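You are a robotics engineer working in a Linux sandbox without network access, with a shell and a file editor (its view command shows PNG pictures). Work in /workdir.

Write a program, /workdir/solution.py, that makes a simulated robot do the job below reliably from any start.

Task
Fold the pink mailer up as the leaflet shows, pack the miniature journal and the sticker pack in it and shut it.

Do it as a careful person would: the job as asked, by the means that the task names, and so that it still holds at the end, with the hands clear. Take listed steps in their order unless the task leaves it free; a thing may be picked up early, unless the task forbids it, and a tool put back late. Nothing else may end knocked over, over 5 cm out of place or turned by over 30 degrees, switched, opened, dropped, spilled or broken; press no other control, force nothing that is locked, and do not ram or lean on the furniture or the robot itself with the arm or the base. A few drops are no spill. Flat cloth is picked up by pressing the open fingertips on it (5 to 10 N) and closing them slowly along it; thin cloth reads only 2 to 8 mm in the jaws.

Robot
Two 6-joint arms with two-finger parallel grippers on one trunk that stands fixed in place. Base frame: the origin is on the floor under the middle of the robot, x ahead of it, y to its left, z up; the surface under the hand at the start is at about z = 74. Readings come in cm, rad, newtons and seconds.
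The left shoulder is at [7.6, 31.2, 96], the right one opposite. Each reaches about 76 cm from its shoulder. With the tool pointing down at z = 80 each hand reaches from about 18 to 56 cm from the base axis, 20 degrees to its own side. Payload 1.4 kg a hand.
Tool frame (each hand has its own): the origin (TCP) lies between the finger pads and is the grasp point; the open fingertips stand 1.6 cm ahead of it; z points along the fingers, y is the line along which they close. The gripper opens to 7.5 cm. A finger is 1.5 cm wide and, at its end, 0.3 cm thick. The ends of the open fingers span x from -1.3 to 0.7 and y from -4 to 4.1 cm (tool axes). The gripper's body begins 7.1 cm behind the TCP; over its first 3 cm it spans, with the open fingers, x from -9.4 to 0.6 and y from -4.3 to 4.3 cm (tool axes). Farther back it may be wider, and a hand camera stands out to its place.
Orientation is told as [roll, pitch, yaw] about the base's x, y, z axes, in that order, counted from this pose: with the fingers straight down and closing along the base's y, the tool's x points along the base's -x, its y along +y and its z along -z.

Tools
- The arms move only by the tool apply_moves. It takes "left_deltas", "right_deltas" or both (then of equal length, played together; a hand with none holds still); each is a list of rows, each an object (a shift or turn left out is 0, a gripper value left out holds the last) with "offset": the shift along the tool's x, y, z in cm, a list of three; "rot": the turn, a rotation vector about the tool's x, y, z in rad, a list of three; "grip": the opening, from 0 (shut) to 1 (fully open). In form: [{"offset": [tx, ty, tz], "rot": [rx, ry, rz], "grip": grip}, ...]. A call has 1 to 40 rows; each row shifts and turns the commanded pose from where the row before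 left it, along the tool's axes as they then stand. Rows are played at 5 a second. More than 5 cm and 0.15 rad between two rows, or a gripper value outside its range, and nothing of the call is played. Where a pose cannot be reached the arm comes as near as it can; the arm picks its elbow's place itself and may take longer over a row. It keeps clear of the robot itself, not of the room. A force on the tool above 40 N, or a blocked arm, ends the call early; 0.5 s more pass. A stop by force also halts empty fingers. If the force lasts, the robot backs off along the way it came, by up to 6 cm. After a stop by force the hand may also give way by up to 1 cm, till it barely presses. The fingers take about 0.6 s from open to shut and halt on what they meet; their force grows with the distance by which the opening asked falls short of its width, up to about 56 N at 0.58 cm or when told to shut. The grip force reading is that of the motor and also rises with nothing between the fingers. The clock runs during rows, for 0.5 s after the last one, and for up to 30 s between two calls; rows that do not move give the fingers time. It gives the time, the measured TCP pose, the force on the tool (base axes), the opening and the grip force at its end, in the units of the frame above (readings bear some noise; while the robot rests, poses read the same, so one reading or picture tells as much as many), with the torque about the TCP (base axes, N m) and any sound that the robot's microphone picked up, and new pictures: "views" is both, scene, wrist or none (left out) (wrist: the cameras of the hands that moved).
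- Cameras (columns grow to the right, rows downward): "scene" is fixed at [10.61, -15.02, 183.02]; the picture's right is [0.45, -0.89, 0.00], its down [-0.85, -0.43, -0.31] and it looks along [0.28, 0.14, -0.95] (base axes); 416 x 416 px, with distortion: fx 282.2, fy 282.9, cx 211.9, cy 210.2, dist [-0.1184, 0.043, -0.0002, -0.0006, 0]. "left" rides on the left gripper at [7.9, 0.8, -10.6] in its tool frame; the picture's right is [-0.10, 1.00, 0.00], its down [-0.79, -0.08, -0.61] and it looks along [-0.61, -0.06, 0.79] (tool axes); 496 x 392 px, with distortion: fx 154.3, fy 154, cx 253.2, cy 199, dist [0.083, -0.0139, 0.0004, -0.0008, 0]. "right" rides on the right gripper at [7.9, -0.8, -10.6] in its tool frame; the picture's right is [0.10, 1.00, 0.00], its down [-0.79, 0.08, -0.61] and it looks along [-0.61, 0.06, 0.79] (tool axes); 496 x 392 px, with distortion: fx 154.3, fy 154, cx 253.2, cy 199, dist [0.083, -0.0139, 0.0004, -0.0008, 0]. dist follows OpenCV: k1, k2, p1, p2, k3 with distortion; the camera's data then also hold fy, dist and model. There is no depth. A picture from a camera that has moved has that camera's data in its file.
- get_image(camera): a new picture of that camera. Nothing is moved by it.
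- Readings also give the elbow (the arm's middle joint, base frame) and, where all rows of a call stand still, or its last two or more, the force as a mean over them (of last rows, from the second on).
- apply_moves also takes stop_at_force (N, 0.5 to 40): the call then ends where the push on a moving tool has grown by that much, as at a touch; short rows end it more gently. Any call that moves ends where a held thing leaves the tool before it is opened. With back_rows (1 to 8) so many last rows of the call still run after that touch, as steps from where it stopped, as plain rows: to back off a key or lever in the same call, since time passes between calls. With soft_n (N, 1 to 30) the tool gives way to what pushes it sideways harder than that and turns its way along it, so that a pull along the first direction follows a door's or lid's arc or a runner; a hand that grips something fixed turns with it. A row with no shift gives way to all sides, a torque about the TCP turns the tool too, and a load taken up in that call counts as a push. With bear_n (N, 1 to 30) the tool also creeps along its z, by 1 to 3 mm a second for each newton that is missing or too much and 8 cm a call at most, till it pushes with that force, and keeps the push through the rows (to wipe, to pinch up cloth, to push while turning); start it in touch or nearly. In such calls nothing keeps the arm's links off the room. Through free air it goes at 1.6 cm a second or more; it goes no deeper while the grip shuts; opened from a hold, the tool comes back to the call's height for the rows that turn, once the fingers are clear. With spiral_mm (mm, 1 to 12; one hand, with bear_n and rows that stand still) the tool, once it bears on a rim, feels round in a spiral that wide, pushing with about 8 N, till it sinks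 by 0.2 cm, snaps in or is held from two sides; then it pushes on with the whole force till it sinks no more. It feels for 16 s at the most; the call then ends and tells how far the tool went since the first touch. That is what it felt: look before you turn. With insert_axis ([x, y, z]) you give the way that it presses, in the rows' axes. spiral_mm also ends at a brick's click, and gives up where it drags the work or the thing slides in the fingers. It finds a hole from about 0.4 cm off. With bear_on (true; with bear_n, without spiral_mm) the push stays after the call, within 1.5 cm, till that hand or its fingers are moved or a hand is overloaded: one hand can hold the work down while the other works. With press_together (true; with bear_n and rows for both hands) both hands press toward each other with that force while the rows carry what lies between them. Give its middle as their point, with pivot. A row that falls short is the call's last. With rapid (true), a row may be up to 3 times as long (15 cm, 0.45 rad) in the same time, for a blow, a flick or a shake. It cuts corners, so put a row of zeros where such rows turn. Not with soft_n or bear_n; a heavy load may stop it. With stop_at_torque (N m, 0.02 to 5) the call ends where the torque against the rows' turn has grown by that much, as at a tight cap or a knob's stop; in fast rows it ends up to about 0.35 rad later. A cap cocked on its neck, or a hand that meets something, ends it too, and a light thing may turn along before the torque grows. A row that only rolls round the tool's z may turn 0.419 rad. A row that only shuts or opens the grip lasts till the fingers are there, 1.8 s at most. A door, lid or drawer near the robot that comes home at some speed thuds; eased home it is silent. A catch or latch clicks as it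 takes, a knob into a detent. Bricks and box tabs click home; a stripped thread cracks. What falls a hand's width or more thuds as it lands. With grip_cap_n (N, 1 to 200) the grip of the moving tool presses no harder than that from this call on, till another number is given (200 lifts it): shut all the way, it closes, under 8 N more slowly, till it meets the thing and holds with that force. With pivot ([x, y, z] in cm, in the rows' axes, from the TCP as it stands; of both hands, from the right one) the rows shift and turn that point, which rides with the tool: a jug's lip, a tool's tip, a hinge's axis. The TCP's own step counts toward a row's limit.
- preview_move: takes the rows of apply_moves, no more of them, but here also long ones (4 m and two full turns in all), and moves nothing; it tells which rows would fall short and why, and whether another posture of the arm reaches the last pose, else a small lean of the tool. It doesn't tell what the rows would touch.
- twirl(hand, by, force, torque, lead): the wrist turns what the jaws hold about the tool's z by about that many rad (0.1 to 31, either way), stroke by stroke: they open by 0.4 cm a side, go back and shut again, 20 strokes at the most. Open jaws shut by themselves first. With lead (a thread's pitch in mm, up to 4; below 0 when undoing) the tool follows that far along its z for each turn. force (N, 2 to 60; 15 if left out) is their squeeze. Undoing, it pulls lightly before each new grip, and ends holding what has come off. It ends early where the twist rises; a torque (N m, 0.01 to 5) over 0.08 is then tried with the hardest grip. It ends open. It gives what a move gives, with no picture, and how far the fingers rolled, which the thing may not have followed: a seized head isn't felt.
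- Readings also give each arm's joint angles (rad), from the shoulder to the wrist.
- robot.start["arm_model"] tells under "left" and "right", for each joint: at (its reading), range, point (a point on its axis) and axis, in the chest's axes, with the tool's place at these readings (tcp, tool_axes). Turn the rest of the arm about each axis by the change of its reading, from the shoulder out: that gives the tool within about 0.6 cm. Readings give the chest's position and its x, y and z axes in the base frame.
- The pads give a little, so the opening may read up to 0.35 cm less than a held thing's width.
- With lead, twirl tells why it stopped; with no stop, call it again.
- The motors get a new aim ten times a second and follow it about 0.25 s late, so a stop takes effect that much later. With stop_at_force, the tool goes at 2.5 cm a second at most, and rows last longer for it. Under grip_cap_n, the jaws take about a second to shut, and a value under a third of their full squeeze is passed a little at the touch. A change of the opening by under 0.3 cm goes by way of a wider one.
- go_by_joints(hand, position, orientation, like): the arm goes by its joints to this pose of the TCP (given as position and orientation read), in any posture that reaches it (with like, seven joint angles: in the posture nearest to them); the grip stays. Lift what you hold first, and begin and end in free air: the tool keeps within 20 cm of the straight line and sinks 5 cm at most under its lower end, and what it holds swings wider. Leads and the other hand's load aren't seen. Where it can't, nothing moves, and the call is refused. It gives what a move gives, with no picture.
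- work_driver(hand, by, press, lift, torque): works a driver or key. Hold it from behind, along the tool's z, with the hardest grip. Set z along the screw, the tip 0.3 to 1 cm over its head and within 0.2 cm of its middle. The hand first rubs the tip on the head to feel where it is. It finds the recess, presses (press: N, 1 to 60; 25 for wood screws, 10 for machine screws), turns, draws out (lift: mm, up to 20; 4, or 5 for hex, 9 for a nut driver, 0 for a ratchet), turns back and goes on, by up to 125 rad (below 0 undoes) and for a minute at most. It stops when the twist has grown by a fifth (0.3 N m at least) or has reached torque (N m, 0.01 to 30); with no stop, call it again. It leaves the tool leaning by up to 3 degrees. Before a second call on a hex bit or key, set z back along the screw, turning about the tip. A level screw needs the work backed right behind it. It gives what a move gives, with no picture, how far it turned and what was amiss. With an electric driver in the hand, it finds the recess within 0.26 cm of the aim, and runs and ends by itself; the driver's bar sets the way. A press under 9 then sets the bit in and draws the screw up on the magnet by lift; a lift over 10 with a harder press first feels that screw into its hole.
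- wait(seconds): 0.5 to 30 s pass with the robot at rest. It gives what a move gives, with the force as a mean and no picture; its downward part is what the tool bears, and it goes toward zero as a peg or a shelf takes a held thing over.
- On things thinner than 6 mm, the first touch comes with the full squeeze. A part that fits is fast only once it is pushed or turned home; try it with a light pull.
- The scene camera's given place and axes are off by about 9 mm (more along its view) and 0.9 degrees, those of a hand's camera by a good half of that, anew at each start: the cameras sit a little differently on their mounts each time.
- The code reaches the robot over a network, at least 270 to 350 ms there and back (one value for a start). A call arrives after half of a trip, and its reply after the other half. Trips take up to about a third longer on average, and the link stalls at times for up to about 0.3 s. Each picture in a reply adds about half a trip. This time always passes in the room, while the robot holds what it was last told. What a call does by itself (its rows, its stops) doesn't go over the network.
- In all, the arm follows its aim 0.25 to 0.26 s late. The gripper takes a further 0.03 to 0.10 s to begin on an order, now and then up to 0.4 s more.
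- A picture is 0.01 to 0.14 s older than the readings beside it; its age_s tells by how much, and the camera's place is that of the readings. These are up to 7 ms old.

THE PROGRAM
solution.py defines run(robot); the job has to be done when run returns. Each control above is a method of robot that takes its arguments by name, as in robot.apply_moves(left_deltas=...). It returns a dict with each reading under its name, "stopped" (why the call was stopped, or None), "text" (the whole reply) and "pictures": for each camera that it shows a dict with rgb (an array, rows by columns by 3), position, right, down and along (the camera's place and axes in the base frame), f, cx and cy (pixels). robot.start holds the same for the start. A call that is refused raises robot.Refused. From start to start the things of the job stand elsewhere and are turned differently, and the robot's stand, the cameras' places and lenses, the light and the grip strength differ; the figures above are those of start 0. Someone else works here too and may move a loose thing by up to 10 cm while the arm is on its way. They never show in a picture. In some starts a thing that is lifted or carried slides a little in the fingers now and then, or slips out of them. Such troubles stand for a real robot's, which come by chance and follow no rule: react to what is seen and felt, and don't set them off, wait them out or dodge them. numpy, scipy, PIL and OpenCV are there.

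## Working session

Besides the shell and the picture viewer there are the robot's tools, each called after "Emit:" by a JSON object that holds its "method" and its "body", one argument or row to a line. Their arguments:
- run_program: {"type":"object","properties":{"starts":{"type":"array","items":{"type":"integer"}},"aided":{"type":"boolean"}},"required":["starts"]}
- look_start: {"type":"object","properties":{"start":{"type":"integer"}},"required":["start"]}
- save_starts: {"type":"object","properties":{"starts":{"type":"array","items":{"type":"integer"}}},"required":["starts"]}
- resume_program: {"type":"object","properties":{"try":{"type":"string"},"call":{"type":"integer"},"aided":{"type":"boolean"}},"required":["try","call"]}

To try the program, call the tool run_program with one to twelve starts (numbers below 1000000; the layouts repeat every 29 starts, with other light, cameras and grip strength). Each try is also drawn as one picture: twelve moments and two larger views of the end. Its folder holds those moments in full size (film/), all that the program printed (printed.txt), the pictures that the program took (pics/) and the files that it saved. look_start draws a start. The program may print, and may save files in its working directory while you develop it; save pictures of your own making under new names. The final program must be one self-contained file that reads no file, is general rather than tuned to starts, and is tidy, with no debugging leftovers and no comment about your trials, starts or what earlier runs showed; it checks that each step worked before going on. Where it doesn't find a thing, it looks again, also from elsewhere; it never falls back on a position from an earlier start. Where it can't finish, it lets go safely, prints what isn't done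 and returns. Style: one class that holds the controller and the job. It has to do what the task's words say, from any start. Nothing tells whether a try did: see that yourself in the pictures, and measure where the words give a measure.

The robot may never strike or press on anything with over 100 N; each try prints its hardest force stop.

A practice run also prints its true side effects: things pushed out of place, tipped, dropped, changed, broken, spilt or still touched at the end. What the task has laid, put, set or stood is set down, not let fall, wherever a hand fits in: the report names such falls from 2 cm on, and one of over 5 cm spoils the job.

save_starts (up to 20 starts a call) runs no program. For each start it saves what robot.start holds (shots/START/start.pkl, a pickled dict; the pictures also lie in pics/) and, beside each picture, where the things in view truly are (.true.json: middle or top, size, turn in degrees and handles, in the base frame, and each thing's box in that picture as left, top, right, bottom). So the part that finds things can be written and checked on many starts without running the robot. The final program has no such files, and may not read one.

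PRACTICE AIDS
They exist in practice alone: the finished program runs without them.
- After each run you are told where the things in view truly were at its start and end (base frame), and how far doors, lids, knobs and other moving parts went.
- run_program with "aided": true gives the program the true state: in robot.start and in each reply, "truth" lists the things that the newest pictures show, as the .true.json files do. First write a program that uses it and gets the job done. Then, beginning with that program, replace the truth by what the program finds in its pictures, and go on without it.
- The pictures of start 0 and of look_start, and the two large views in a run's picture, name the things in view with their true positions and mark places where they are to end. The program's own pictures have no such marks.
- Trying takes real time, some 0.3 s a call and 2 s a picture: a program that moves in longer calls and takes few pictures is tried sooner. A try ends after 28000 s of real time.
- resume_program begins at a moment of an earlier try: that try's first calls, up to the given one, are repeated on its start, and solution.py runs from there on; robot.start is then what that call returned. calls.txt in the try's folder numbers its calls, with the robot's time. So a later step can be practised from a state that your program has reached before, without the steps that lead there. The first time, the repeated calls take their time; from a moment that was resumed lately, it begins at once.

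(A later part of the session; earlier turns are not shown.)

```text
                idle = {hand: [(self.aim[hand], self.opening[hand], self.force[hand])] for hand in HANDS if hand not in tracks}
                for hand in HANDS if self.now["stopped"] else tracks:
                    self.aim[hand], self.behind[hand], self.force[hand] = self.joints(hand), False, np.zeros(3)
                    self.sent[hand] = self.forward(hand, self.aim[hand])[:2]
                if "left the tool" not in reason or self.carrying:
                    for hand in idle if self.now["stopped"] else tracks:
                        self.anchor(hand)
                    raise Trouble(f"a move ended early ({reason})")
                tracks, done = {**tracks, **idle}, min(first + int(re.search(r"row (\d+)", reason)[1]), count - 1)

    def lead(self, hand):
        """How far the motors must be told beyond their aim, against friction, weight and play."""
        load = self.gravity(hand, self.aim[hand])
        scale, bias = self.servo[hand].T
        drag = (JOINT_DRAG + JOINT_DRAG_PER_LOAD * np.abs(load)) * scale - self.state[ARM[hand]][12:18]
        push = self.force[hand] @ self.forward(hand, self.aim[hand])[2][:3] / 100 / JOINT_STIFFNESS
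        return drag * self.heading[hand] + JOINT_BIAS_PER_LOAD * load + bias + self.trim[hand] + push

    def learn_servo(self, hand):
        """Refines each joint's friction and bias by what a move through free air has left."""
        drag = (JOINT_DRAG + JOINT_DRAG_PER_LOAD * np.abs(self.gravity(hand, self.aim[hand]))) * self.heading[hand]
        for j in np.flatnonzero(np.abs(self.heading[hand]) > 0.99):
            h, cov = np.array([drag[j], 1]), self.servo_cov[hand][j] + np.diag([0, 0.0004 ** 2])
< truncated lines 303-495 >
...    share = (FINGER_OUTLINE[0, 0] - place[0]) / np.minimum(rays[..., 0], -1e-6)
        aside, along, jaw = np.abs(place[1] + share * rays[..., 1]), place[2] + share * rays[..., 2], picture["width"] / 2
        inner = np.interp(along, [-5.1, -5, 0], [0, 0.4 * jaw, 0.9 * jaw]) - 0.3
        outer = np.interp(along, [-6.6, -6.5, -2.7, 0.2, 0.3], [6.5, jaw + 2.5, jaw + 0.9, jaw + 0.4, 0])
        return (share < 1) & (aside > inner) & (aside < outer)

    def top_view(self, picture):
        """The colours that a picture gives to the table's cells, and which cells it shows."""
        camera, points = self.camera(picture), np.dstack([TABLE, np.full(TABLE.shape[:2], self.state[BOX][2])])
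        pixels, seen = project(picture, camera, points)
        return sample(cv2.GaussianBlur(picture["rgb"], (0, 0), 0.8), pixels), seen & ~self.behind_gripper(picture, camera, points)

    def pinkness(self, rgb, camera):
        magenta, warmth = chroma(rgb)
        warmth = warmth - self.card_warmth[camera]
        return np.clip((magenta - 0.15 * np.maximum(warmth, 0) - 0.04) / 0.26, 0, 1) * np.clip(2.8 + 10 * warmth, 0, 1)

    @staticmethod
    def edge_normals(picture, camera, points, tangents, outward):
        pixels, seen = project(picture, camera, points)
        along = project(picture, camera, points + 0.02 * tangents)[0] - pixels
        out = project(picture, camera, points + 0.02 * outward)[0] - pixels
        normals = unit(along[:, ::-1] * [1, -1])
        return pixels, normals * np.sign((normals * out).sum(1))[:, None], seen

    def finger_edges(self, width):
        points, tangents, outward = [], [], []
        for side in (1, -1):
            for a, b in zip(FINGER_OUTLINE, FINGER_OUTLINE[1:]):
                for share in np.linspace(0.12, 0.88, 10):
                    points.append((a + (b - a) * share + [0, width / 2, 0]) * [1, side, 1])
                    tangents.append(unit(b - a) * [1, side, 1])
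                    outward.append([0, side, 0])
        if width < 0.1:
            points, tangents, outward = points + [FINGER_OUTLINE[0] * [1, 0, 1]] * 3, tangents + [[0, 1, 0]] * 3, outward + [[0, 0, 1]] * 3
        return np.array(points), np.array(tangents), np.array(outward)

    def fit_mount(self, hand, pictures):
        """Places a hand's camera by where its pictures show the fingers."""
        place, axes = self.mount[hand]
        edges = [self.finger_edges(picture["width"]) for picture in pictures]
        reds = [np.log(cv2.GaussianBlur(picture["rgb"][..., 0].astype(np.float32), (0, 0), 0.7) + 10) for picture in pictures]
        shifts = np.mgrid[-1:1.01:0.125, -1.5:1.51:0.125, -3:3.01:0.25].reshape(3, -1).T @ axes.T
        score = 0
        for picture, red, edge in zip(pictures, reds, edges):
            normals = self.edge_normals(picture, (place, axes), *edge)[1]
            pixels = project(picture, (place, axes), edge[0] - shifts[:, None])[0]
            score += np.minimum(sample(red, pixels + 1.5 * normals) - sample(red, pixels - 1.5 * normals), 0.7).sum(1)
        x = np.r_[shifts[np.argmax(score)], 0, 0, 0]

        def mounted(x):
            return turn(0.006 * x[3:]) @ (place + x[:3]), turn(0.006 * x[3:]) @ axes

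        def misses(x):
            return np.concatenate([((project(picture, mounted(x), points)[0] - found) * normals).sum(1)
                                   for picture, points, found, normals in matches] + [x[3:]])

        for _ in range(3):
            matches, offsets = [], np.arange(-3, 3.1, 0.5)
            for picture, edge in zip(pictures, edges):
                pixels, normals, _ = self.edge_normals(picture, mounted(x), *edge)
                profile = sample(picture["rgb"][..., 0], pixels[:, None] + offsets[:, None] * normals[:, None])
                rise = np.maximum(np.diff(profile, axis=1), 0) ** 2
                found = pixels + normals * (rise @ (offsets[:-1] + 0.25) / (rise.sum(1) + 1e-6))[:, None]
                clear = profile[:, -1] - profile[:, 0] > 15
                matches.append((picture, edge[0][clear], found[clear], normals[clear]))
            x = least_squares(misses, x, loss="cauchy", f_scale=0.4).x
        self.mount[hand] = mounted(x)
        return np.median(np.abs(misses(x)))

    # ---------------------------------------------------------------- tracking the mailer

    def edge_geometry(self, state, eye):
        """The edge points as the outline of card of some thickness, with their tangents and outward directions."""
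        poses = self.panel_poses(state)
        t, R = poses[0][self.edge_owners], poses[1][self.edge_owners]
        points = np.einsum("nij,nj->ni", R, self.edge_points) + t
        tangents = np.einsum("nij,nj->ni", R, self.edge_tangents)
        outward = unit(np.cross(tangents, points - eye))
        outward *= np.sign((outward * np.cross(tangents, R[:, :, 2])).sum(1))[:, None]
        points += outward * np.abs((outward * R[:, :, 2]).sum(1))[:, None] * CARD / 2
        return poses, points, tangents, outward

    def match_edges(self, picture, state, reach):
        """Finds, within reach pixels of where the model puts it, the outline of the card."""
        camera = self.camera(picture, state)
        poses, points, tangents, outward = self.edge_geometry(state, camera[0])
        pixels, normals, seen = self.edge_normals(picture, camera, points, tangents, outward)
        seen &= ~self.behind_gripper(picture, camera, points)
        rays = points - camera[0]
        pixel = np.linalg.norm(rays, axis=1, keepdims=True) / picture["f"]
        for gap in (1.0, 3.5):
            seen &= self.first_hit(poses, camera[0], rays + gap * pixel * outward)[0] < 0
        seen &= self.first_hit(poses, camera[0], rays - (CARD / 2 + 2 * pixel) * outward)[0] >= 0
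        index = np.flatnonzero(seen)
        if len(index) == 0:
            return index, pixels[index], normals[index], index
        offsets = np.arange(-reach - 3, reach + 3.01, 0.5)
        colours = sample(picture["rgb"], pixels[index, None] + offsets[:, None] * normals[index, None])
        pink = self.pinkness(colours, picture["hand"])
        drop = (pink[:, :-12] + pink[:, 2:-10] + pink[:, 4:-8] - pink[:, 8:-4] - pink[:, 10:-2] - pink[:, 12:]) / 3
        best, each = np.argmax(drop - 0.25 * np.abs(offsets[6:-6]) / reach, 1), np.arange(len(index))
        window = colours[each[:, None], best[:, None] + np.arange(13)]
        inside, outside = window[:, :2].mean(1), window[:, -2:].mean(1)
        hidden = (chroma(outside)[1] < self.card_warmth[picture["hand"]] + 0.12) & (outside[:, 0] < 0.55 * inside[:, 0])
        contrast = inside - outside * ((inside * outside).sum(1) / ((outside ** 2).sum(1) + 1))[:, None]
        share = ((window - outside[:, None]) * contrast[:, None]).sum(2) / (((inside - outside) * contrast).sum(1)[:, None] + 1e-3)
        found = pixels[index] + normals[index] * (offsets[best] + 0.5 * np.clip(share, -0.2, 1.2).sum(1) - 0.25)[:, None]
        good = (drop[each, best] > 0.45) & ~hidden
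        return index[good], found[good], normals[index][good], index

    def edge_jacobian(self, picture, state, index, normals):
        """Pixels of the edge points, and how they move along their normals with each term of the state."""
        hand, camera = picture["hand"], self.camera(picture, state)
        poses, points, _, _ = self.edge_geometry(state, camera[0])
        points = points[index]
        pixels = project(picture, camera, points)[0]
        pull = np.column_stack([((project(picture, camera, points + 0.01 * axis)[0] - pixels) * normals).sum(1) * 100
                                for axis in np.eye(3)])
        H = np.zeros((len(index), len(state)))
        H[:, BOX] = np.hstack([pull, np.cross(points - poses[0][0], pull)])
        for k, (_, point, axis, _) in enumerate(PANELS.values()):
            if k:
                swing = np.cross(poses[1][k] @ axis, points - poses[0][k] - poses[1][k] @ point)
                H[:, FOLDS.start + k - 1] = (swing * pull).sum(1) * self.hangs_on[self.edge_owners[index], k]
        tip, _, jacobian, frames = self.true_forward(hand, picture["q"], state[ARM[hand]], picture["heading"])
        H[:, SLACK] = -np.hstack([pull, np.cross(points - tip, pull)])
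        twists = [np.block([[R, np.cross(R.T, tip - point).T], [np.zeros((3, 3)), R]]) for point, R in frames]
        H[:, ARM[hand]] = H[:, SLACK] @ np.hstack([jacobian, jacobian * self.gravity(hand, picture["q"]),
                                                   jacobian * picture["heading"], *twists])
        return pixels, H

    def track(self, picture, reaches=(12, 7, 4, 3), need=0.4, guess=None):
        """Refines arms, mailer and folds by one picture; tells what share of the outline was where it should be."""
        for index, spread in zip(range(SLACK.start, SLACK.stop), [0.07] * 3 + [0.003] * 3):
            self.doubt(index, spread, 0)
        state, identity = self.state.copy() if guess is None else guess, np.eye(len(self.state))
        for reach in reaches:
            index, found, normals, sought = self.match_edges(picture, state, reach)
            if len(index) < 12:
                return 0.0
            for scale in (reach, reach / 2, reach / 4):
                pixels, H = self.edge_jacobian(picture, state, index, normals)
                miss = ((found - pixels) * normals).sum(1)
                weighted = H.T / (1 + (miss / scale) ** 2) / max(1.2, reach / 3) ** 2
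                cov = np.linalg.solve(identity + self.cov @ weighted @ H, self.cov)
                state = self.state + cov @ weighted @ (miss + H @ (state - self.state))
        share = np.sum(np.abs(miss) < 1.5) / len(sought)
        picture.update(state=state.copy(), found=found[np.abs(miss) < 1.5])
        if share > need:
            self.state, self.cov = state, (cov + cov.T) / 2
            self.state[SLACK] = 0
        return share

    def on_blank(self, points, placing):
        """Which spots of the table the flat blank covers when it lies at a placing (x, y, yaw)."""
        local = (points - placing[:2]) @ turn([0, 0, placing[2]])[:2, :2]
        cell = np.clip((local + [25, 15]) * 20 + 0.5, 0, [999, 919]).astype(int)
        return self.panel_map[cell[..., 1], cell[..., 0]] >= 0

    def guess_blank(self, picture):
        """The likeliest placings of the flat blank anywhere on the table; also learns its colour in this camera."""
        colours, seen = self.top_view(picture)
        magenta, warmth = chroma(colours)
        pink = seen & (magenta > 0.15)
        evidence, around = (2.0 * pink - seen)[::4, ::4].astype(np.float32), np.moveaxis(np.mgrid[-30:31, -30:31], 0, -1)
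        yaws, guesses = AHEAD + np.radians(np.arange(-180, 180, 4)), []
        scores = np.array([cv2.filter2D(evidence, -1, self.on_blank(around, [0, 0, yaw]).astype(np.float32),
                                        borderType=cv2.BORDER_CONSTANT) for yaw in yaws])
        while len(guesses) < 3 and scores.max() > 300:
            k, *cell = np.unravel_index(scores.argmax(), scores.shape)
            guesses.append(np.r_[TABLE[::4, ::4][tuple(cell)], np.unwrap([self.state[BOX][5], yaws[k]])[1]])
            scores[np.cos(yaws - yaws[k]) > 0.85] = 0
        if guesses:
            self.card_warmth[picture["hand"]] = np.median(warmth[pink & self.on_blank(TABLE, guesses[0])])
        return guesses

    def find_blank(self, picture):
        for placing in self.guess_blank(picture):
            guess = self.state.copy()
            guess[PLACING] = placing
            if self.track(picture, WIDE, 0.55, guess) > 0.55:
                return True
        return False

    def item_cells(self, picture, name):
        """The table's cells that a picture shows in an item's colour, where they lie thickest."""
        colours, seen = self.top_view(picture)
        magenta, warmth = chroma(colours)
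        warmth -= self.card_warmth[picture["hand"]]
        teal, yellow = (magenta + warmth < -0.4) & (magenta < 0), (magenta < -0.45) & (warmth > 0.3)
        mask = (seen & (colours[..., 1] > 15) & (teal if name == "journal" else yellow)).astype(np.float32)
        mask *= cv2.blur(mask, (7, 7)) > 0.18
        thickest = TABLE.reshape(-1, 2)[cv2.GaussianBlur(mask, (0, 0), 3 / CELL).argmax()]
        return TABLE[(mask > 0) & (np.linalg.norm(TABLE - thickest, axis=2) < 8)]

    def find_item(self, picture, name, foot=0.0):
        """The placing (x, y, yaw) of an item that lies flat, and by how much its outline misses; or None."""
        cells, eye = self.item_cells(picture, name), self.camera(picture)[0] - [0, 0, self.state[BOX][2]]
        if len(cells) * CELL ** 2 < 7:
            return None
        corners = np.array([[x, y, z] for x in (-0.5, 0.5) for y in (-0.5, 0.5) for z in (0, 1)]) * ITEMS[name]
        directions = np.array([turn([0, 0, angle])[:2, 0] for angle in np.radians(np.arange(0, 360, 10))]).T

        def misses(placing):
            rays = corners @ turn([0, 0, placing[2]]).T + [*placing[:2], foot] - eye
            beyond = (eye - rays * eye[2] / rays[:, 2:])[:, :2] @ directions - (cells @ directions).max(0)
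            top, whole = beyond[1::2].max(0), beyond.max(0)
            return 0.8 * np.clip(0, top, whole) + 0.2 * whole

        fit = min((least_squares(misses, [*cells.mean(0), yaw], loss="soft_l1", f_scale=0.3) for yaw in (0, 0.8, 1.6, 2.4)),
                  key=lambda fit: fit.cost)
        return fit.x, np.sqrt(np.mean(fit.fun ** 2))

    def map_table(self, pictures):
        """Finds the table's near edge, and for each of its cells how far it is to the things that stand at the back."""
        views, bare, warm = 0, 0, 0
        for picture in pictures:
            colours, seen = self.top_view(picture)
            magenta, warmth = chroma(colours)
            warmth -= self.card_warmth[picture["hand"]]
            views, bare, warm = views + seen, bare + (seen & (magenta < 0.05) & (warmth > 0.22)), warm + seen * warmth
        blank = self.on_blank(TABLE, self.state[PLACING])
        warm = np.where((views > 0) & ~blank, warm / np.maximum(views, 1), np.nan)
        x, slope, y = np.mgrid[14:42:0.5, -0.2:0.201:0.01, -55:55:1]
        cells = (np.stack([y, x + slope * y], -1) - TABLE[0, 0, ::-1]) / CELL
        steps = np.nansum(np.clip(sample(warm, cells + [0, 4]) - sample(warm, cells - [0, 4]), -0.25, 0.25), -1)
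        self.edge = x[..., 0].flat[steps.argmax()] if steps.max() > 8 else 20
        taken = (bare < 0.3 * views) & (TABLE[..., 0] > 48) & ~blank
        for placing in self.items.values():
            taken &= np.linalg.norm(TABLE - placing[:2], axis=2) > 6
        taken = cv2.morphologyEx(taken.astype(np.uint8), cv2.MORPH_OPEN, np.ones((11, 11)))
        self.room = cv2.distanceTransform(1 - taken, cv2.DIST_L2, 5) * CELL

    def room_at(self, points):
        return sample(self.room, (points[..., :2] - TABLE[0, 0])[..., ::-1] / CELL)
```

```bash
cd /workdir && sed -n 255,500p dev/core.py
```

```text
                    self.aim[hand], self.behind[hand], self.force[hand] = self.joints(hand), False, np.zeros(3)
                    self.sent[hand] = self.forward(hand, self.aim[hand])[:2]
                if "left the tool" not in reason or self.carrying:
                    for hand in idle if self.now["stopped"] else tracks:
                        self.anchor(hand)
                    raise Trouble(f"a move ended early ({reason})")
                tracks, done = {**tracks, **idle}, min(first + int(re.search(r"row (\d+)", reason)[1]), count - 1)

    def lead(self, hand):
        """How far the motors must be told beyond their aim, against friction, weight and play."""
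        load = self.gravity(hand, self.aim[hand])
        scale, bias = self.servo[hand].T
        drag = (JOINT_DRAG + JOINT_DRAG_PER_LOAD * np.abs(load)) * scale - self.state[ARM[hand]][12:18]
        push = self.force[hand] @ self.forward(hand, self.aim[hand])[2][:3] / 100 / JOINT_STIFFNESS
        return drag * self.heading[hand] + JOINT_BIAS_PER_LOAD * load + bias + self.trim[hand] + push

    def learn_servo(self, hand):
        """Refines each joint's friction and bias by what a move through free air has left."""
        drag = (JOINT_DRAG + JOINT_DRAG_PER_LOAD * np.abs(self.gravity(hand, self.aim[hand]))) * self.heading[hand]
        for j in np.flatnonzero(np.abs(self.heading[hand]) > 0.99):
            h, cov = np.array([drag[j], 1]), self.servo_cov[hand][j] + np.diag([0, 0.0004 ** 2])
            gain = cov @ h / (h @ cov @ h + JOINT_SCATTER[j] ** 2)
            self.servo[hand][j] += gain * np.clip(self.joint_miss(hand)[j] + self.trim[hand][j], -0.015, 0.015)
            self.servo_cov[hand][j] = cov - np.outer(gain, h @ cov)

    def joint_miss(self, hand):
        return self.aim[hand] - self.state[ARM[hand]][12:18] * self.heading[hand] - self.joints(hand)

    def felt(self, hand):
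        """The force that the fingertips exert, by how far the joints give."""
        weights = 1 / (JOINT_SCATTER * JOINT_STIFFNESS)
        levers = self.forward(hand, self.aim[hand])[2][:3].T / 100 * weights[:, None]
        return self.force[hand] + np.linalg.lstsq(levers, (self.joint_miss(hand) + self.trim[hand]) / JOINT_SCATTER, rcond=None)[0]

    def row(self, hand, q, opening, force):
        self.heading[hand] = np.clip(self.heading[hand] + (q - self.aim[hand]) / 0.005, -1, 1)
        self.trim[hand] *= np.exp(-np.abs(q - self.aim[hand]) / 0.05)
        self.aim[hand], self.opening[hand], self.force[hand] = q, opening, force
        (tip0, R0), (tip1, R1) = self.sent[hand], self.forward(hand, q + self.lead(hand))[:2]
        offset, rot = R0.T @ (tip1 - R1 @ TIP - tip0) + TIP, turn_of(R0.T @ R1)
        excess = max(1, np.linalg.norm(offset) / 4.8, np.linalg.norm(rot) / 0.145)
        offset, rot = np.round(offset / excess, 2), np.round(rot / excess, 3)
        self.behind[hand] = excess > 1
        self.sent[hand] = tip0 + R0 @ (offset - TIP + turn(rot) @ TIP), R0 @ turn(rot)
        return dict(offset=offset.tolist(), rot=rot.tolist(), grip=float(np.clip(opening / FULL_OPENING, 0, 1)))

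    def anchor(self, hand):
        """Tells the arm its pose anew, as rows only add to a command that a stop leaves unknown."""
        tip, R = self.sent[hand]
        orientation = Rotation.from_matrix(R @ np.diag([-1.0, 1, -1])).as_euler("xyz")
        self.now = self.robot.go_by_joints(hand=hand, position=(tip - R @ TIP).tolist(), orientation=orientation.tolist(),
                                           like=list(self.now[hand + "_joint angles"]))

    def line_tracks(self, stops, step):
        """Rows that lead the fingertips of one or both hands, in step, in straight lines through their stops."""
        last = {hand: Stop(*self.aimed(hand), self.opening[hand], self.force[hand]) for hand in stops}
        tracks, legs = {hand: [] for hand in stops}, list(zip(*stops.values()))
        for leg in legs:
            ways = {hand: (stop.place - last[hand].place, turn_of(last[hand].axes.T @ stop.axes)) for hand, stop in zip(stops, leg)}
            length = max(np.linalg.norm(shift) for shift, _ in ways.values())
            count = int(np.ceil(max(1, length / step, *(np.linalg.norm(twist) / 0.075 for _, twist in ways.values()))))
            shares = np.cumsum([1] * count + [0.5, 0.2] * int(leg is legs[-1] and length / count > 1.05))
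            for (hand, (shift, twist)), stop in zip(ways.items(), leg):
                old, track = last[hand], tracks[hand]
                last[hand] = stop = stop._replace(opening=old.opening) if stop.opening is None else stop
                for u in shares / shares[-1]:
                    q = self.inverse(hand, (old.place + shift * u, old.axes @ turn(twist * u)), track[-1][0] if track else None)
                    if q is None:
                        raise Trouble(f"the {hand} hand cannot reach {np.round(stop.place, 1)}")
                    track.append((q, old.opening + (stop.opening - old.opening) * u, old.force + (stop.force - old.force) * u))
        return tracks

    def joint_track(self, hand, stop):
        goal = self.inverse(hand, stop)
        if goal is None:
            goal = self.inverse(hand, stop, READY)
        if goal is None:
            raise Trouble(f"the {hand} hand cannot reach {np.round(stop.place, 1)}")
        start, opening = self.aim[hand], self.opening[hand] if stop.opening is None else stop.opening
        rates = [self.forward(hand, start + (goal - start) * u)[2] @ (goal - start) for u in np.linspace(0, 1, 5)]
        need = max(max(np.linalg.norm(rate[:3]) / 3.0, np.linalg.norm(rate[3:]) / 0.1) for rate in rates)
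        shares = np.cumsum([0.4] + [1] * int(np.ceil(need)) + [0.5, 0.2, 0.05])
        return [(start + (goal - start) * share, opening, np.zeros(3)) for share in shares / shares[-1]]

    def move(self, hand, *stops, step=1.0, **options):
        self.move_both({hand: stops}, step, **options)

    def move_both(self, stops, step=1.0, **options):
        self.play(self.line_tracks(stops, step), **options)

    def swing(self, stops, **options):
        self.play({hand: self.joint_track(hand, stop) for hand, stop in stops.items()}, **options)
        for hand in stops:
            self.learn_servo(hand)

    def grip(self, hand, opening, **options):
        self.play({hand: [(self.aim[hand], opening, self.force[hand])] * 2}, **options)

    def settle(self, *hands, tolerance=0.15):
        """Takes out what the joints' friction has left of a move."""
        for _ in range(4):
            late = {}
            for hand in hands:
                miss = self.joint_miss(hand)
                if np.linalg.norm(self.aimed(hand)[0] - self.where(hand)[0]) > tolerance:
                    back = (miss * self.heading[hand] < 0.9 * np.abs(miss)) & (np.abs(miss) > 0.004)
                    self.heading[hand] = np.where(back, np.sign(miss), self.heading[hand])
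                    self.trim[hand] = np.where(back, 0, np.clip(self.trim[hand] + miss, -0.025, 0.025))
                    late[hand] = [(self.aim[hand], self.opening[hand], self.force[hand])]
            if not late:
                return
            self.play(late)

    # ---------------------------------------------------------------- mailer model

    def build_blank(self):
        """Points along the panels' edges, and a map that tells the panel at each spot of the blank."""
        self.panel_map = np.full((920, 1000), -1, np.int8)
        points, tangents, owners = [], [], []
        for index, (_, _, _, outline) in enumerate(PANELS.values()):
            cv2.fillPoly(self.panel_map, [np.round((outline + [25, 15]) * 20).astype(np.int32)], index)
            for a, b in zip(outline, np.roll(outline, -1, 0)):
                count = int(np.linalg.norm(b - a) / 0.55)
                for i in range(count):
                    points.append([*(a + (b - a) * (i + 0.5) / count), 0.1])
                    tangents.append([*unit(b - a), 0])
                    owners.append(index)
        self.edge_points, self.edge_tangents, self.edge_owners = map(np.array, (points, tangents, owners))
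        self.hangs_on = np.eye(len(NAMES), dtype=bool)
        for index, (parent, *_) in enumerate(PANELS.values()):
            if parent:
                self.hangs_on[index] |= self.hangs_on[NAMES.index(parent)]

    def box_pose(self, state=None):
        box = (self.state if state is None else state)[BOX]
        return box[:3].copy(), turn([box[3], box[4], 0]) @ turn([0, 0, box[5]])

    def panel_poses(self, state=None):
        state = self.state if state is None else state
        poses = [self.box_pose(state)]
        for (parent, point, axis, _), angle in zip(list(PANELS.values())[1:], state[FOLDS]):
            (t, R), fold = poses[NAMES.index(parent)], turn(axis * angle)
            poses.append((t + R @ (point - fold @ point), R @ fold))
        return np.array([pose[0] for pose in poses]), np.array([pose[1] for pose in poses])

    def at(self, place, R, opening=None, force=(0, 0, 0)):
        """A hand's stop, given in the mailer's frame, in the base frame."""
        origin, axes = self.box_pose()
        return Stop(origin + axes @ place, axes @ R, opening, axes @ force)

    def in_box(self, pose):
        origin, axes = self.box_pose()
        return axes.T @ (pose[0] - origin), axes.T @ pose[1]

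    def fold(self, name):
        return np.degrees(self.state[FOLDS][NAMES.index(name) - 1])

    def expect(self, name, degrees, spread):
        self.doubt(FOLDS.start + NAMES.index(name) - 1, np.radians(spread), np.radians(degrees))

    def doubt(self, index, spread, value=None):
        """Forgets what was known of one term of the state."""
        self.cov[index, :] = self.cov[:, index] = 0
        self.cov[index, index] = spread ** 2
        if value is not None:
            self.state[index] = value

    def may_have_slid(self, distance):
        for index, spread in ((0, distance), (1, distance), (5, distance / 12)):
            self.cov[BOX.start + index, BOX.start + index] += spread ** 2

    def first_hit(self, poses, eye, rays):
        """The panel that each ray meets first (-1 for none), and at what multiple of the ray."""
        nearest, panel = np.full(len(rays), np.inf), np.full(len(rays), -1)
        for index, (t, R) in enumerate(zip(*poses)):
            start, along = (eye - t) @ R - [0, 0, 0.1], rays @ R
            reach = -start[2] / np.where(np.abs(along[:, 2]) < 1e-9, 1e-9, along[:, 2])
            cell = np.clip((start[:2] + reach[:, None] * along[:, :2] + [25, 15]) * 20 + 0.5, 0, [999, 919]).astype(int)
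            hit = (self.panel_map[cell[:, 1], cell[:, 0]] == index) & (reach > 0) & (reach < nearest)
            nearest[hit], panel[hit] = reach[hit], index
        return panel, nearest

    # ---------------------------------------------------------------- cameras

    def given_mount(self, hand):
        picture, (tip, R) = self.now["pictures"][hand], self.read_pose(hand)
        place, axes = self.given_camera(picture)
        return R.T @ (place - tip), R.T @ axes

    @staticmethod
    def given_camera(picture):
        axes = np.column_stack([picture["right"], picture["down"], picture["along"]])
        return np.array(picture["position"]), Rotation.from_matrix(axes).as_matrix()

    def snap(self, hand):
        """A picture from a hand's camera, with the arm's posture."""
        picture = dict(self.robot.get_image(camera=hand)["pictures"][hand])
        place, axes = self.given_camera(picture)
        R = axes @ self.told_mount[hand][1].T
        q = self.solve(hand, (place - R @ self.told_mount[hand][0], R), self.joints(hand))
        picture.update(hand=hand, q=self.joints(hand) if q is None else q, heading=self.heading[hand].copy(), width=self.width(hand))
        return picture

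    def camera(self, picture, state=None):
        state, hand = self.state if state is None else state, picture["hand"]
        tip, R, _, _ = self.true_forward(hand, picture["q"], state[ARM[hand]], picture["heading"])
        tip, R = tip + state[SLACK][:3], turn(state[SLACK][3:]) @ R
        return tip + R @ self.mount[hand][0], R @ self.mount[hand][1]

    def behind_gripper(self, picture, camera, points):
        """Which points the hand's own gripper hides from its camera."""
        place, axes = self.mount[picture["hand"]]
        rays = (points - camera[0]) @ camera[1] @ axes.T
        share = (FINGER_OUTLINE[0, 0] - place[0]) / np.minimum(rays[..., 0], -1e-6)
        aside, along, jaw = np.abs(place[1] + share * rays[..., 1]), place[2] + share * rays[..., 2], picture["width"] / 2
        inner = np.interp(along, [-5.1, -5, 0], [0, 0.4 * jaw, 0.9 * jaw]) - 0.3
        outer = np.interp(along, [-6.6, -6.5, -2.7, 0.2, 0.3], [6.5, jaw + 2.5, jaw + 0.9, jaw + 0.4, 0])
        return (share < 1) & (aside > inner) & (aside < outer)

    def top_view(self, picture):
        """The colours that a picture gives to the table's cells, and which cells it shows."""
        camera, points = self.camera(picture), np.dstack([TABLE, np.full(TABLE.shape[:2], self.state[BOX][2])])
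        pixels, seen = project(picture, camera, points)
        return sample(cv2.GaussianBlur(picture["rgb"], (0, 0), 0.8), pixels), seen & ~self.behind_gripper(picture, camera, points)

    def pinkness(self, rgb, camera):
        magenta, warmth = chroma(rgb)
        warmth = warmth - self.card_warmth[camera]
        return np.clip((magenta - 0.15 * np.maximum(warmth, 0) - 0.04) / 0.26, 0, 1) * np.clip(2.8 + 10 * warmth, 0, 1)

    @staticmethod
    def edge_normals(picture, camera, points, tangents, outward):
        pixels, seen = project(picture, camera, points)
        along = project(picture, camera, points + 0.02 * tangents)[0] - pixels
        out = project(picture, camera, points + 0.02 * outward)[0] - pixels
        normals = unit(along[:, ::-1] * [1, -1])
        return pixels, normals * np.sign((normals * out).sum(1))[:, None], seen

    def finger_edges(self, width):
        points, tangents, outward = [], [], []
        for side in (1, -1):
            for a, b in zip(FINGER_OUTLINE, FINGER_OUTLINE[1:]):
                for share in np.linspace(0.12, 0.88, 10):
                    points.append((a + (b - a) * share + [0, width / 2, 0]) * [1, side, 1])
                    tangents.append(unit(b - a) * [1, side, 1])
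                    outward.append([0, side, 0])
```

```bash
cd /workdir && sed -n 1,290p dev/job.py
```

```text
from core import *
import core

X, Y, Z = np.eye(3)
SIDE = {"left": -1, "right": 1}
OTHER = {"left": "right", "right": "left"}
TOUCH = 0.22
DRAG = 5
HAND_HULL = np.array([[0, 0, 0], [-9.5, 5, -8], [-9.5, -5, -8], [0.6, 5, -8], [0.6, -5, -8], [-9.5, 5, -12], [-9.5, -5, -12],
                      [11.5, 0, -14.5], [-8, 3.5, -22], [-8, -3.5, -22], [-1, 3.5, -22], [-1, -3.5, -22]])

# Views of the blank that tell the most about an arm's errors: the fingertips' place, then the tilt.
FIRST_VIEWS = [(12, 0, 18, 0, 5, 10), (15, 0, 11, 55, 20, 20), (12, -1, 12, 50, 50, -60), (0, 7, 10, 0, 40, -60),
               (23, -2, 16, 0, 20, -70)]
CLOSE_VIEWS = [(23, -2, 9, 10, 20, -50), (-1, -1, 5, 10, 15, 20), (12, -6, 10, 0, 50, 60), (6, 10, 6, 25, 50, 40),
               (20, 1, 10, 50, 5, 70), (19, -9, 17, 25, 25, 70), (10, -11, 8, 30, 0, 90), (3, -3, 6, 40, 35, -40),
               (14, 2, 10, 55, -5, -60), (12, -1, 11, 60, 35, -70)]


def sin(degrees):
    return np.sin(np.radians(degrees))


def cos(degrees):
    return np.cos(np.radians(degrees))


def blend(at, table):
    """Interpolates the rows of a table."""
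    return [np.interp(at, list(table), column) for column in zip(*table.values())]


def middle_of(placing):
    """The middle of the flat blank when it lies at a placing (x, y, yaw)."""
    return placing[:2] + 3 * turn(Z * placing[2])[:2, 1]


def tilted(hand, tilt):
    """A tool's rotation in the mailer's frame.

    tilt: degrees by which the fingers point inwards and towards the lid, by which the camera is swung
    from the front wall to the hand's own side, and by which the fingers then point away from the camera.
    """
    inward, forward, spin, sweep = np.radians([*tilt, 0][:4])
    return turn(X * forward) @ turn(Y * inward * SIDE[hand]) @ turn(Z * spin * SIDE[hand]) @ turn(X * sweep) @ tool_axes(-Z, -Y)


class Job(Core):
    def stop(self, hand, place, tilt, opening=0.0, force=(0, 0, 0), ground=False, finger=0):
        """A stop in the mailer's frame, with x towards the hand's own side.

        ground: the height is that of the lowest corner of the fingertips over what they touch.
        finger: 1 or -1 where the place is that of one fingertip.
        """
        mirror, R = np.array([SIDE[hand], 1, 1]), tilted(hand, tilt)
        lift = ground * (TOUCH + 0.5 * abs(R[2, 0]))
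        return self.at(mirror * place + lift * Z + R[:, 1] * SIDE[hand] * finger * opening / 2, R, opening, mirror * force)

    def over(self, hand, place, tilt, opening=0.0, force=(0, 0, 0)):
        """A stop in the base frame, with the height counted from the table."""
        return Stop(place + self.state[BOX][2] * Z, turn(Z * AHEAD) @ tilted(hand, tilt), opening, np.array(force))

    def parked(self, hand):
        return self.over(hand, [33, -33 * SIDE[hand], 20], (0, 5, 0))

    def in_reach(self, hand, stop):
        """By what margin of its joints an arm reaches a stop."""
        q, limits = self.inverse(hand, stop, READY), self.chain[hand]["range"]
        return -1 if q is None else min(*(q - limits[:, 0] - [0.1, 0.1, 0.42, 0.1, 0.16, 0.1]), *(limits[:, 1] - q - [0.1, 0.1, 0.3, 0.1, 0.16, 0.1]))

    def stretched(self, hand, stop):
        """A stop with the fingers pointing as much farther ahead as the arm needs."""
        leaning = [stop._replace(axes=turn(-Y * np.radians(extra)) @ stop.axes) for extra in range(0, 52, 4)]
        return next((other for other in leaning if self.in_reach(hand, other) > 0), stop)

    def overview(self, hand):
        """A picture from high up that shows the flat blank, and where it seems to lie."""
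        for x, y in ((40, 12), (33, 4), (44, 20), (40, -2)):
            self.swing({hand: self.over(hand, [x, -y * SIDE[hand], 20], (15, 3, 0))})
            picture = self.snap(hand)
            for placing in self.guess_blank(picture):
                return picture, placing
        raise Trouble("the mailer's blank is not to be seen")

    def survey(self):
        """Finds the blank, and by it and by the fingers the errors of the arms and their cameras."""
        self.swing({hand: self.parked(hand) for hand in HANDS})
        for index, spread in zip(PLACING, (30, 30, 3)):
            self.doubt(index, spread)
        pictures = []
        for hand in HANDS:
            overview, placing = self.overview(hand)
            x, y = middle_of(placing)
            aside = np.clip(3 - y * SIDE[hand], -3, 25)
            self.swing({hand: self.over(hand, [np.clip(x - 8, 30, 43), -aside * SIDE[hand], 8], (20, 5, 0))})
            fingers = []
            for opening in (FULL_OPENING, 4, 0):
                self.grip(hand, opening)
                fingers.append(self.snap(hand))
            self.fit_mount(hand, fingers)
            if not self.find_blank(overview):
                raise Trouble("the mailer's blank is not as expected")
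            self.track_blank(fingers[-1])
            pictures.append(overview)
            for stop in [self.over(hand, [40 + ahead, np.clip(y, -5, 5) - aside * SIDE[hand], z], tilt)
                         for aside, ahead, z, *tilt in FIRST_VIEWS] + [self.parked(hand)]:
                self.swing({hand: self.stretched(hand, stop)})
                pictures.append(self.snap(hand))
                self.track_blank(pictures[-1])
        for name in ITEMS:
            found = [sight for picture in pictures if (sight := self.find_item(picture, name))]
            if found:
                self.items[name] = min(found, key=lambda sight: sight[1])[0]
        self.map_table(pictures)
        self.bench = self.clear_placing(np.array([max(39, self.edge + 9), 2, AHEAD]), 3, 0)

    def track_blank(self, picture):
        return self.track(picture, WIDE, 0.55) > 0.55 or self.find_blank(picture)

    def clear_placing(self, placing, gap, nearer):
        """The nearest placing at which the flat blank keeps a gap to the things at the back."""
        shifts = np.mgrid[-nearer:0.1:0.5, -22:22.1:0.5].reshape(2, -1).T
        outline = self.edge_points[::2, :2] @ turn(Z * placing[2])[:2, :2].T + placing[:2]
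        lack = np.maximum(gap - self.room_at(outline + shifts[:, None]), 0)
        return placing + [*shifts[np.argmin(np.linalg.norm(shifts, axis=1) + 20 * lack.max(1) + lack.sum(1))], 0]

    # ---------------------------------------------------------------- the items

    def seek_item(self, hand, name):
        """Looks for an item where it was last seen, then all over the table."""
        spots = [self.items[name][:2]] if name in self.items else []
        for x, y in spots + [(x, -y * SIDE[hand]) for x, y in ((45, 35), (45, 12), (30, 35), (56, 25), (42, -4))]:
            for sideways in (0, 7):
                aside = np.clip(sideways - y * SIDE[hand], -2, 36 + sideways)
                self.swing({hand: self.stretched(hand, self.over(hand, [np.clip(x - 1, 28, 44), -aside * SIDE[hand], self.travel], (5, 0, 0)))})
                sight = self.find_item(self.snap(hand), name)
                if sight is None:
                    break
                x, y, _ = self.items[name] = sight[0]
                if sight[1] < 0.45:
                    return sight[0]
        raise Trouble(f"the {name} is not to be seen lying flat")

    def at_item(self, placing, sweep, height, opening):
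        R = turn(Z * placing[2]) @ tilted("right", (0, 0, 0, sweep))
        return Stop(np.r_[placing[:2], self.state[BOX][2] + height + 0.5 * abs(R[2, 0])] + 0.5 * R[:, 2] * [1, 1, 0], R, opening)

    def best_grasp(self, hand, placing, sweeps):
        """The way round (as a placing) and the sweep at which a hand reaches an item best, or None."""
        grasps = [(placing + Z * flip, sweep) for flip in (0, np.pi) for sweep in sweeps]
        margins = [min(self.in_reach(hand, stop := self.at_item(*grasp, height, 0)), 0.3 - abs(grasp[1]) / 500,
                       self.clearance(hand, stop) / 20) for grasp in grasps for height in (0, 6)]
        margins = np.reshape(margins, (-1, 2)).min(1)
        return grasps[margins.argmax()] if margins.max() > 0 else None

    def clearance(self, hand, stop):
        """How far a hand at a stop keeps from the robot's trunk, the things at the back and the table's right end."""
        points = stop.place + HAND_HULL @ stop.axes.T
        heights = points[:, 2] - self.state[BOX][2]
        return min(np.maximum(points[:, 0] - 15.5, heights - 22).min(), (self.room_at(points) - 0.5 + 0.15 * heights).min(),
                   points[:, 1].min() + 57)

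    def pull_item(self, hand, name):
        """Draws an item that cannot be grasped where it lies towards the arm, by a fingertip on its top."""
        spot, top = self.items[name][:2], ITEMS[name][2]
        way = [42, -34 * SIDE[hand]] - spot
        R = self.stretched(hand, self.over(hand, [*spot, top + 4], (5, 15, 0))).axes
        start = np.r_[spot, self.state[BOX][2] + top + 0.5]
        end, force = start + [*way, 0], np.r_[2 * unit(way), -5]
        self.swing({hand: Stop(start + 4 * Z, R, 0)})
        self.move(hand, Stop(start, R), Stop(start, R, 0, -5 * Z), Stop(start, R, 0, force), Stop(end, R, 0, force), Stop(end, R), Stop(end + 5 * Z, R))
        self.items[name] = self.items[name] + [*way, 0]

    def pick(self, hand, name, sweeps):
        """Grasps an item across its width; tells the placing and the sweep of the grasp."""
        for _ in range(7):
            grasp = self.best_grasp(hand, self.seek_item(hand, name), sweeps)
            if grasp is None:
                self.pull_item(hand, name)
                continue
            placing, sweep = grasp
            self.swing({hand: self.at_item(placing, sweep, 6, FULL_OPENING)})
            sight = self.find_item(self.snap(hand), name)
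            if sight is None or sight[1] > 0.6:
                continue
            self.items[name], change = sight[0], sight[0] - placing
            change[2] = (change[2] + np.pi / 2) % np.pi - np.pi / 2
            if np.linalg.norm(change * [1, 1, 8]) > 3:
                continue
            placing = placing + change
            self.move(hand, self.at_item(placing, sweep, 3, FULL_OPENING))
            self.settle(hand, tolerance=0.25)
            self.move(hand, self.at_item(placing, sweep, 0.35, FULL_OPENING), step=0.6)
            self.grip(hand, 0, grip_cap_n=25)
            if abs(self.width(hand) - ITEMS[name][0] + 0.1) < 0.45:
                self.carrying = True
                return placing, sweep
            self.release(hand, FULL_OPENING)
            self.rise(hand, 6)
        raise Trouble(f"the {name} could not be grasped")

    def release(self, hand, opening):
        self.carrying = False
        self.grip(hand, opening, grip_cap_n=200)

    def put_aside(self, hand, name):
        """Moves an item out of the space that the blank and the hands need."""
        goal = np.array([self.bench[0] + 3, max(-self.bench[1] * SIDE[hand], 0) * -SIDE[hand] - 42 * SIDE[hand], AHEAD])
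        placing, sweep = self.pick(hand, name, (0, 15, 30, 42, -15, -28))
        self.move(hand, self.at_item(placing, sweep, 1.5, 0))
        goal, sweep = max(((goal + Z * flip, sweep) for flip in (0, 0.5, -0.5, np.pi)), key=lambda grasp: min(self.in_reach(hand, self.at_item(*grasp, 6, 0)), 0.1))
        placing[2] = np.unwrap([goal[2], placing[2]])[1]
        self.move(hand, *[self.at_item(placing + (goal - placing) * u, sweep, 1.5, 0) for u in (0.5, 1)], step=1.5)
        self.move(hand, self.at_item(goal, sweep, 0.25, 0), step=0.4)
        self.release(hand, FULL_OPENING)
        self.items[name] = goal
        self.rise(hand, 8)

    # ---------------------------------------------------------------- squaring the blank up

    def drag_blank(self, share):
        """Slides the blank, under a fingertip of each hand, by a share of the way to where it is to be folded."""
        start, stops = self.state[PLACING], {hand: [] for hand in HANDS}
        twist = (self.bench[2] - start[2]) * share
        for u in np.linspace(0, 1, 7):
            yaw = start[2] + twist * u
            middle = middle_of(start) + (middle_of(self.bench) - middle_of(start)) * min(2 * u * share, 1)
            placing = np.r_[middle - middle_of([0, 0, yaw]), yaw]
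            middle = middle_of(self.clear_placing(placing, 2, 4) if u else start)
            for hand in HANDS:
                spot = middle - 11 * SIDE[hand] * turn(Z * twist * (u - 0.5))[:2, 1]
                stops[hand].append(self.stretched(hand, self.over(hand, [*spot, TOUCH + CARD], (25, 5, 0))))
        self.swing({hand: self.stretched(hand, own[0]._replace(place=own[0].place + 4 * Z)) for hand, own in stops.items()})
        self.move_both({hand: [own[0], own[0]._replace(force=-DRAG * Z)] for hand, own in stops.items()})
        for own in stops.values():
            ways = unit(np.gradient([stop.place for stop in own], axis=0))
            own[:] = [stop._replace(force=DRAG * (0.45 * way - Z)) for stop, way in zip(own, ways)]
        self.move_both(stops, step=0.6)
        self.move_both({hand: [own[-1]._replace(force=-DRAG * Z), own[-1]._replace(force=0 * Z), Stop(own[-1].place + 3 * Z, own[-1].axes)]
                        for hand, own in stops.items()})

    def square_up(self):
        """Brings the flat blank to where both hands reach all of it, with its lid away from the robot."""
        for _ in range(9):
            self.may_have_slid(3)
            self.swing({hand: self.over(hand, [40, np.clip(self.state[BOX][1], -8, 12) - 15 * SIDE[hand], 16], (18, 5, 0)) for hand in HANDS})
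            if not any([self.track_blank(self.snap(hand)) for hand in HANDS]):
                raise Trouble("the mailer's blank is not to be seen")
            self.state[BOX][5] = np.unwrap([AHEAD, self.state[BOX][5]])[1]
            miss = self.bench - self.state[PLACING]
            if np.all(np.abs(miss) < [0.9, 1.5, 0.06]):
                return
            share = 1 / np.ceil(abs(miss[2]) / 1.25)
            self.drag_blank(share)
            self.state[PLACING] += miss * share
        raise Trouble("the blank could not be slid into place")

    def calibrate(self):
        for hand in HANDS:
            self.swing({OTHER[hand]: self.stop(OTHER[hand], [30, -5, 18], (10, 10, 0))})
            for x, y, z, *tilt in CLOSE_VIEWS:
                stop = self.stop(hand, [x, y, z], tilt)
                if self.in_reach(hand, stop) > 0 and self.clearance(hand, stop) > 1:
                    self.swing({hand: stop})
                    self.track_blank(self.snap(hand))
        self.cov[:BOX.start] = self.cov[:, :BOX.start] = 0

    def place_of(self, hand):
        return self.in_box(self.where(hand))[0] * [SIDE[hand], 1, 1]

    def press(self, hand, spot, tilt, force=12, shove=0, above=1.5):
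        self.move(hand, self.stop(hand, [*spot, above], tilt, ground=True), step=2.5)
        self.move(hand, *[self.stop(hand, [*spot, z], tilt, 0, (Y * shove - Z * force) * share, True)
                          for z, share in ((0.3, 0), (CARD, 0), (CARD, 0.3), (CARD, 1))])

    def rise(self, hand, height):
        place, R = self.aimed(hand)
        self.move(hand, Stop(place, R), Stop(place + 0.5 * Z, R), Stop(np.r_[place[:2], self.state[BOX][2] + height], R), step=2.5)

    def scoop_side(self, hand, y=0.0, lean=6):
        """Trails a finger pad over the table against the side's edge and carries it up by friction."""
        def at(depth, z, force=0 * Z):
            return self.stop(hand, [22.15 - depth, y, z], (lean, 0, 0), 6, force, True, 1)

        def arc(*angles):
            self.move(hand, *[at(10 - 10 * cos(a), 10 * sin(a), turn(Y * np.radians(-a)) @ [-min(3.5 + a / 6, 6.5), 0, min(a / 30, 1)])
                              for a in angles], step=0.5)
            return self.now[hand + "_finger_force"] > 0.45

        self.move(hand, at(-0.7, 2), step=2.5)
```

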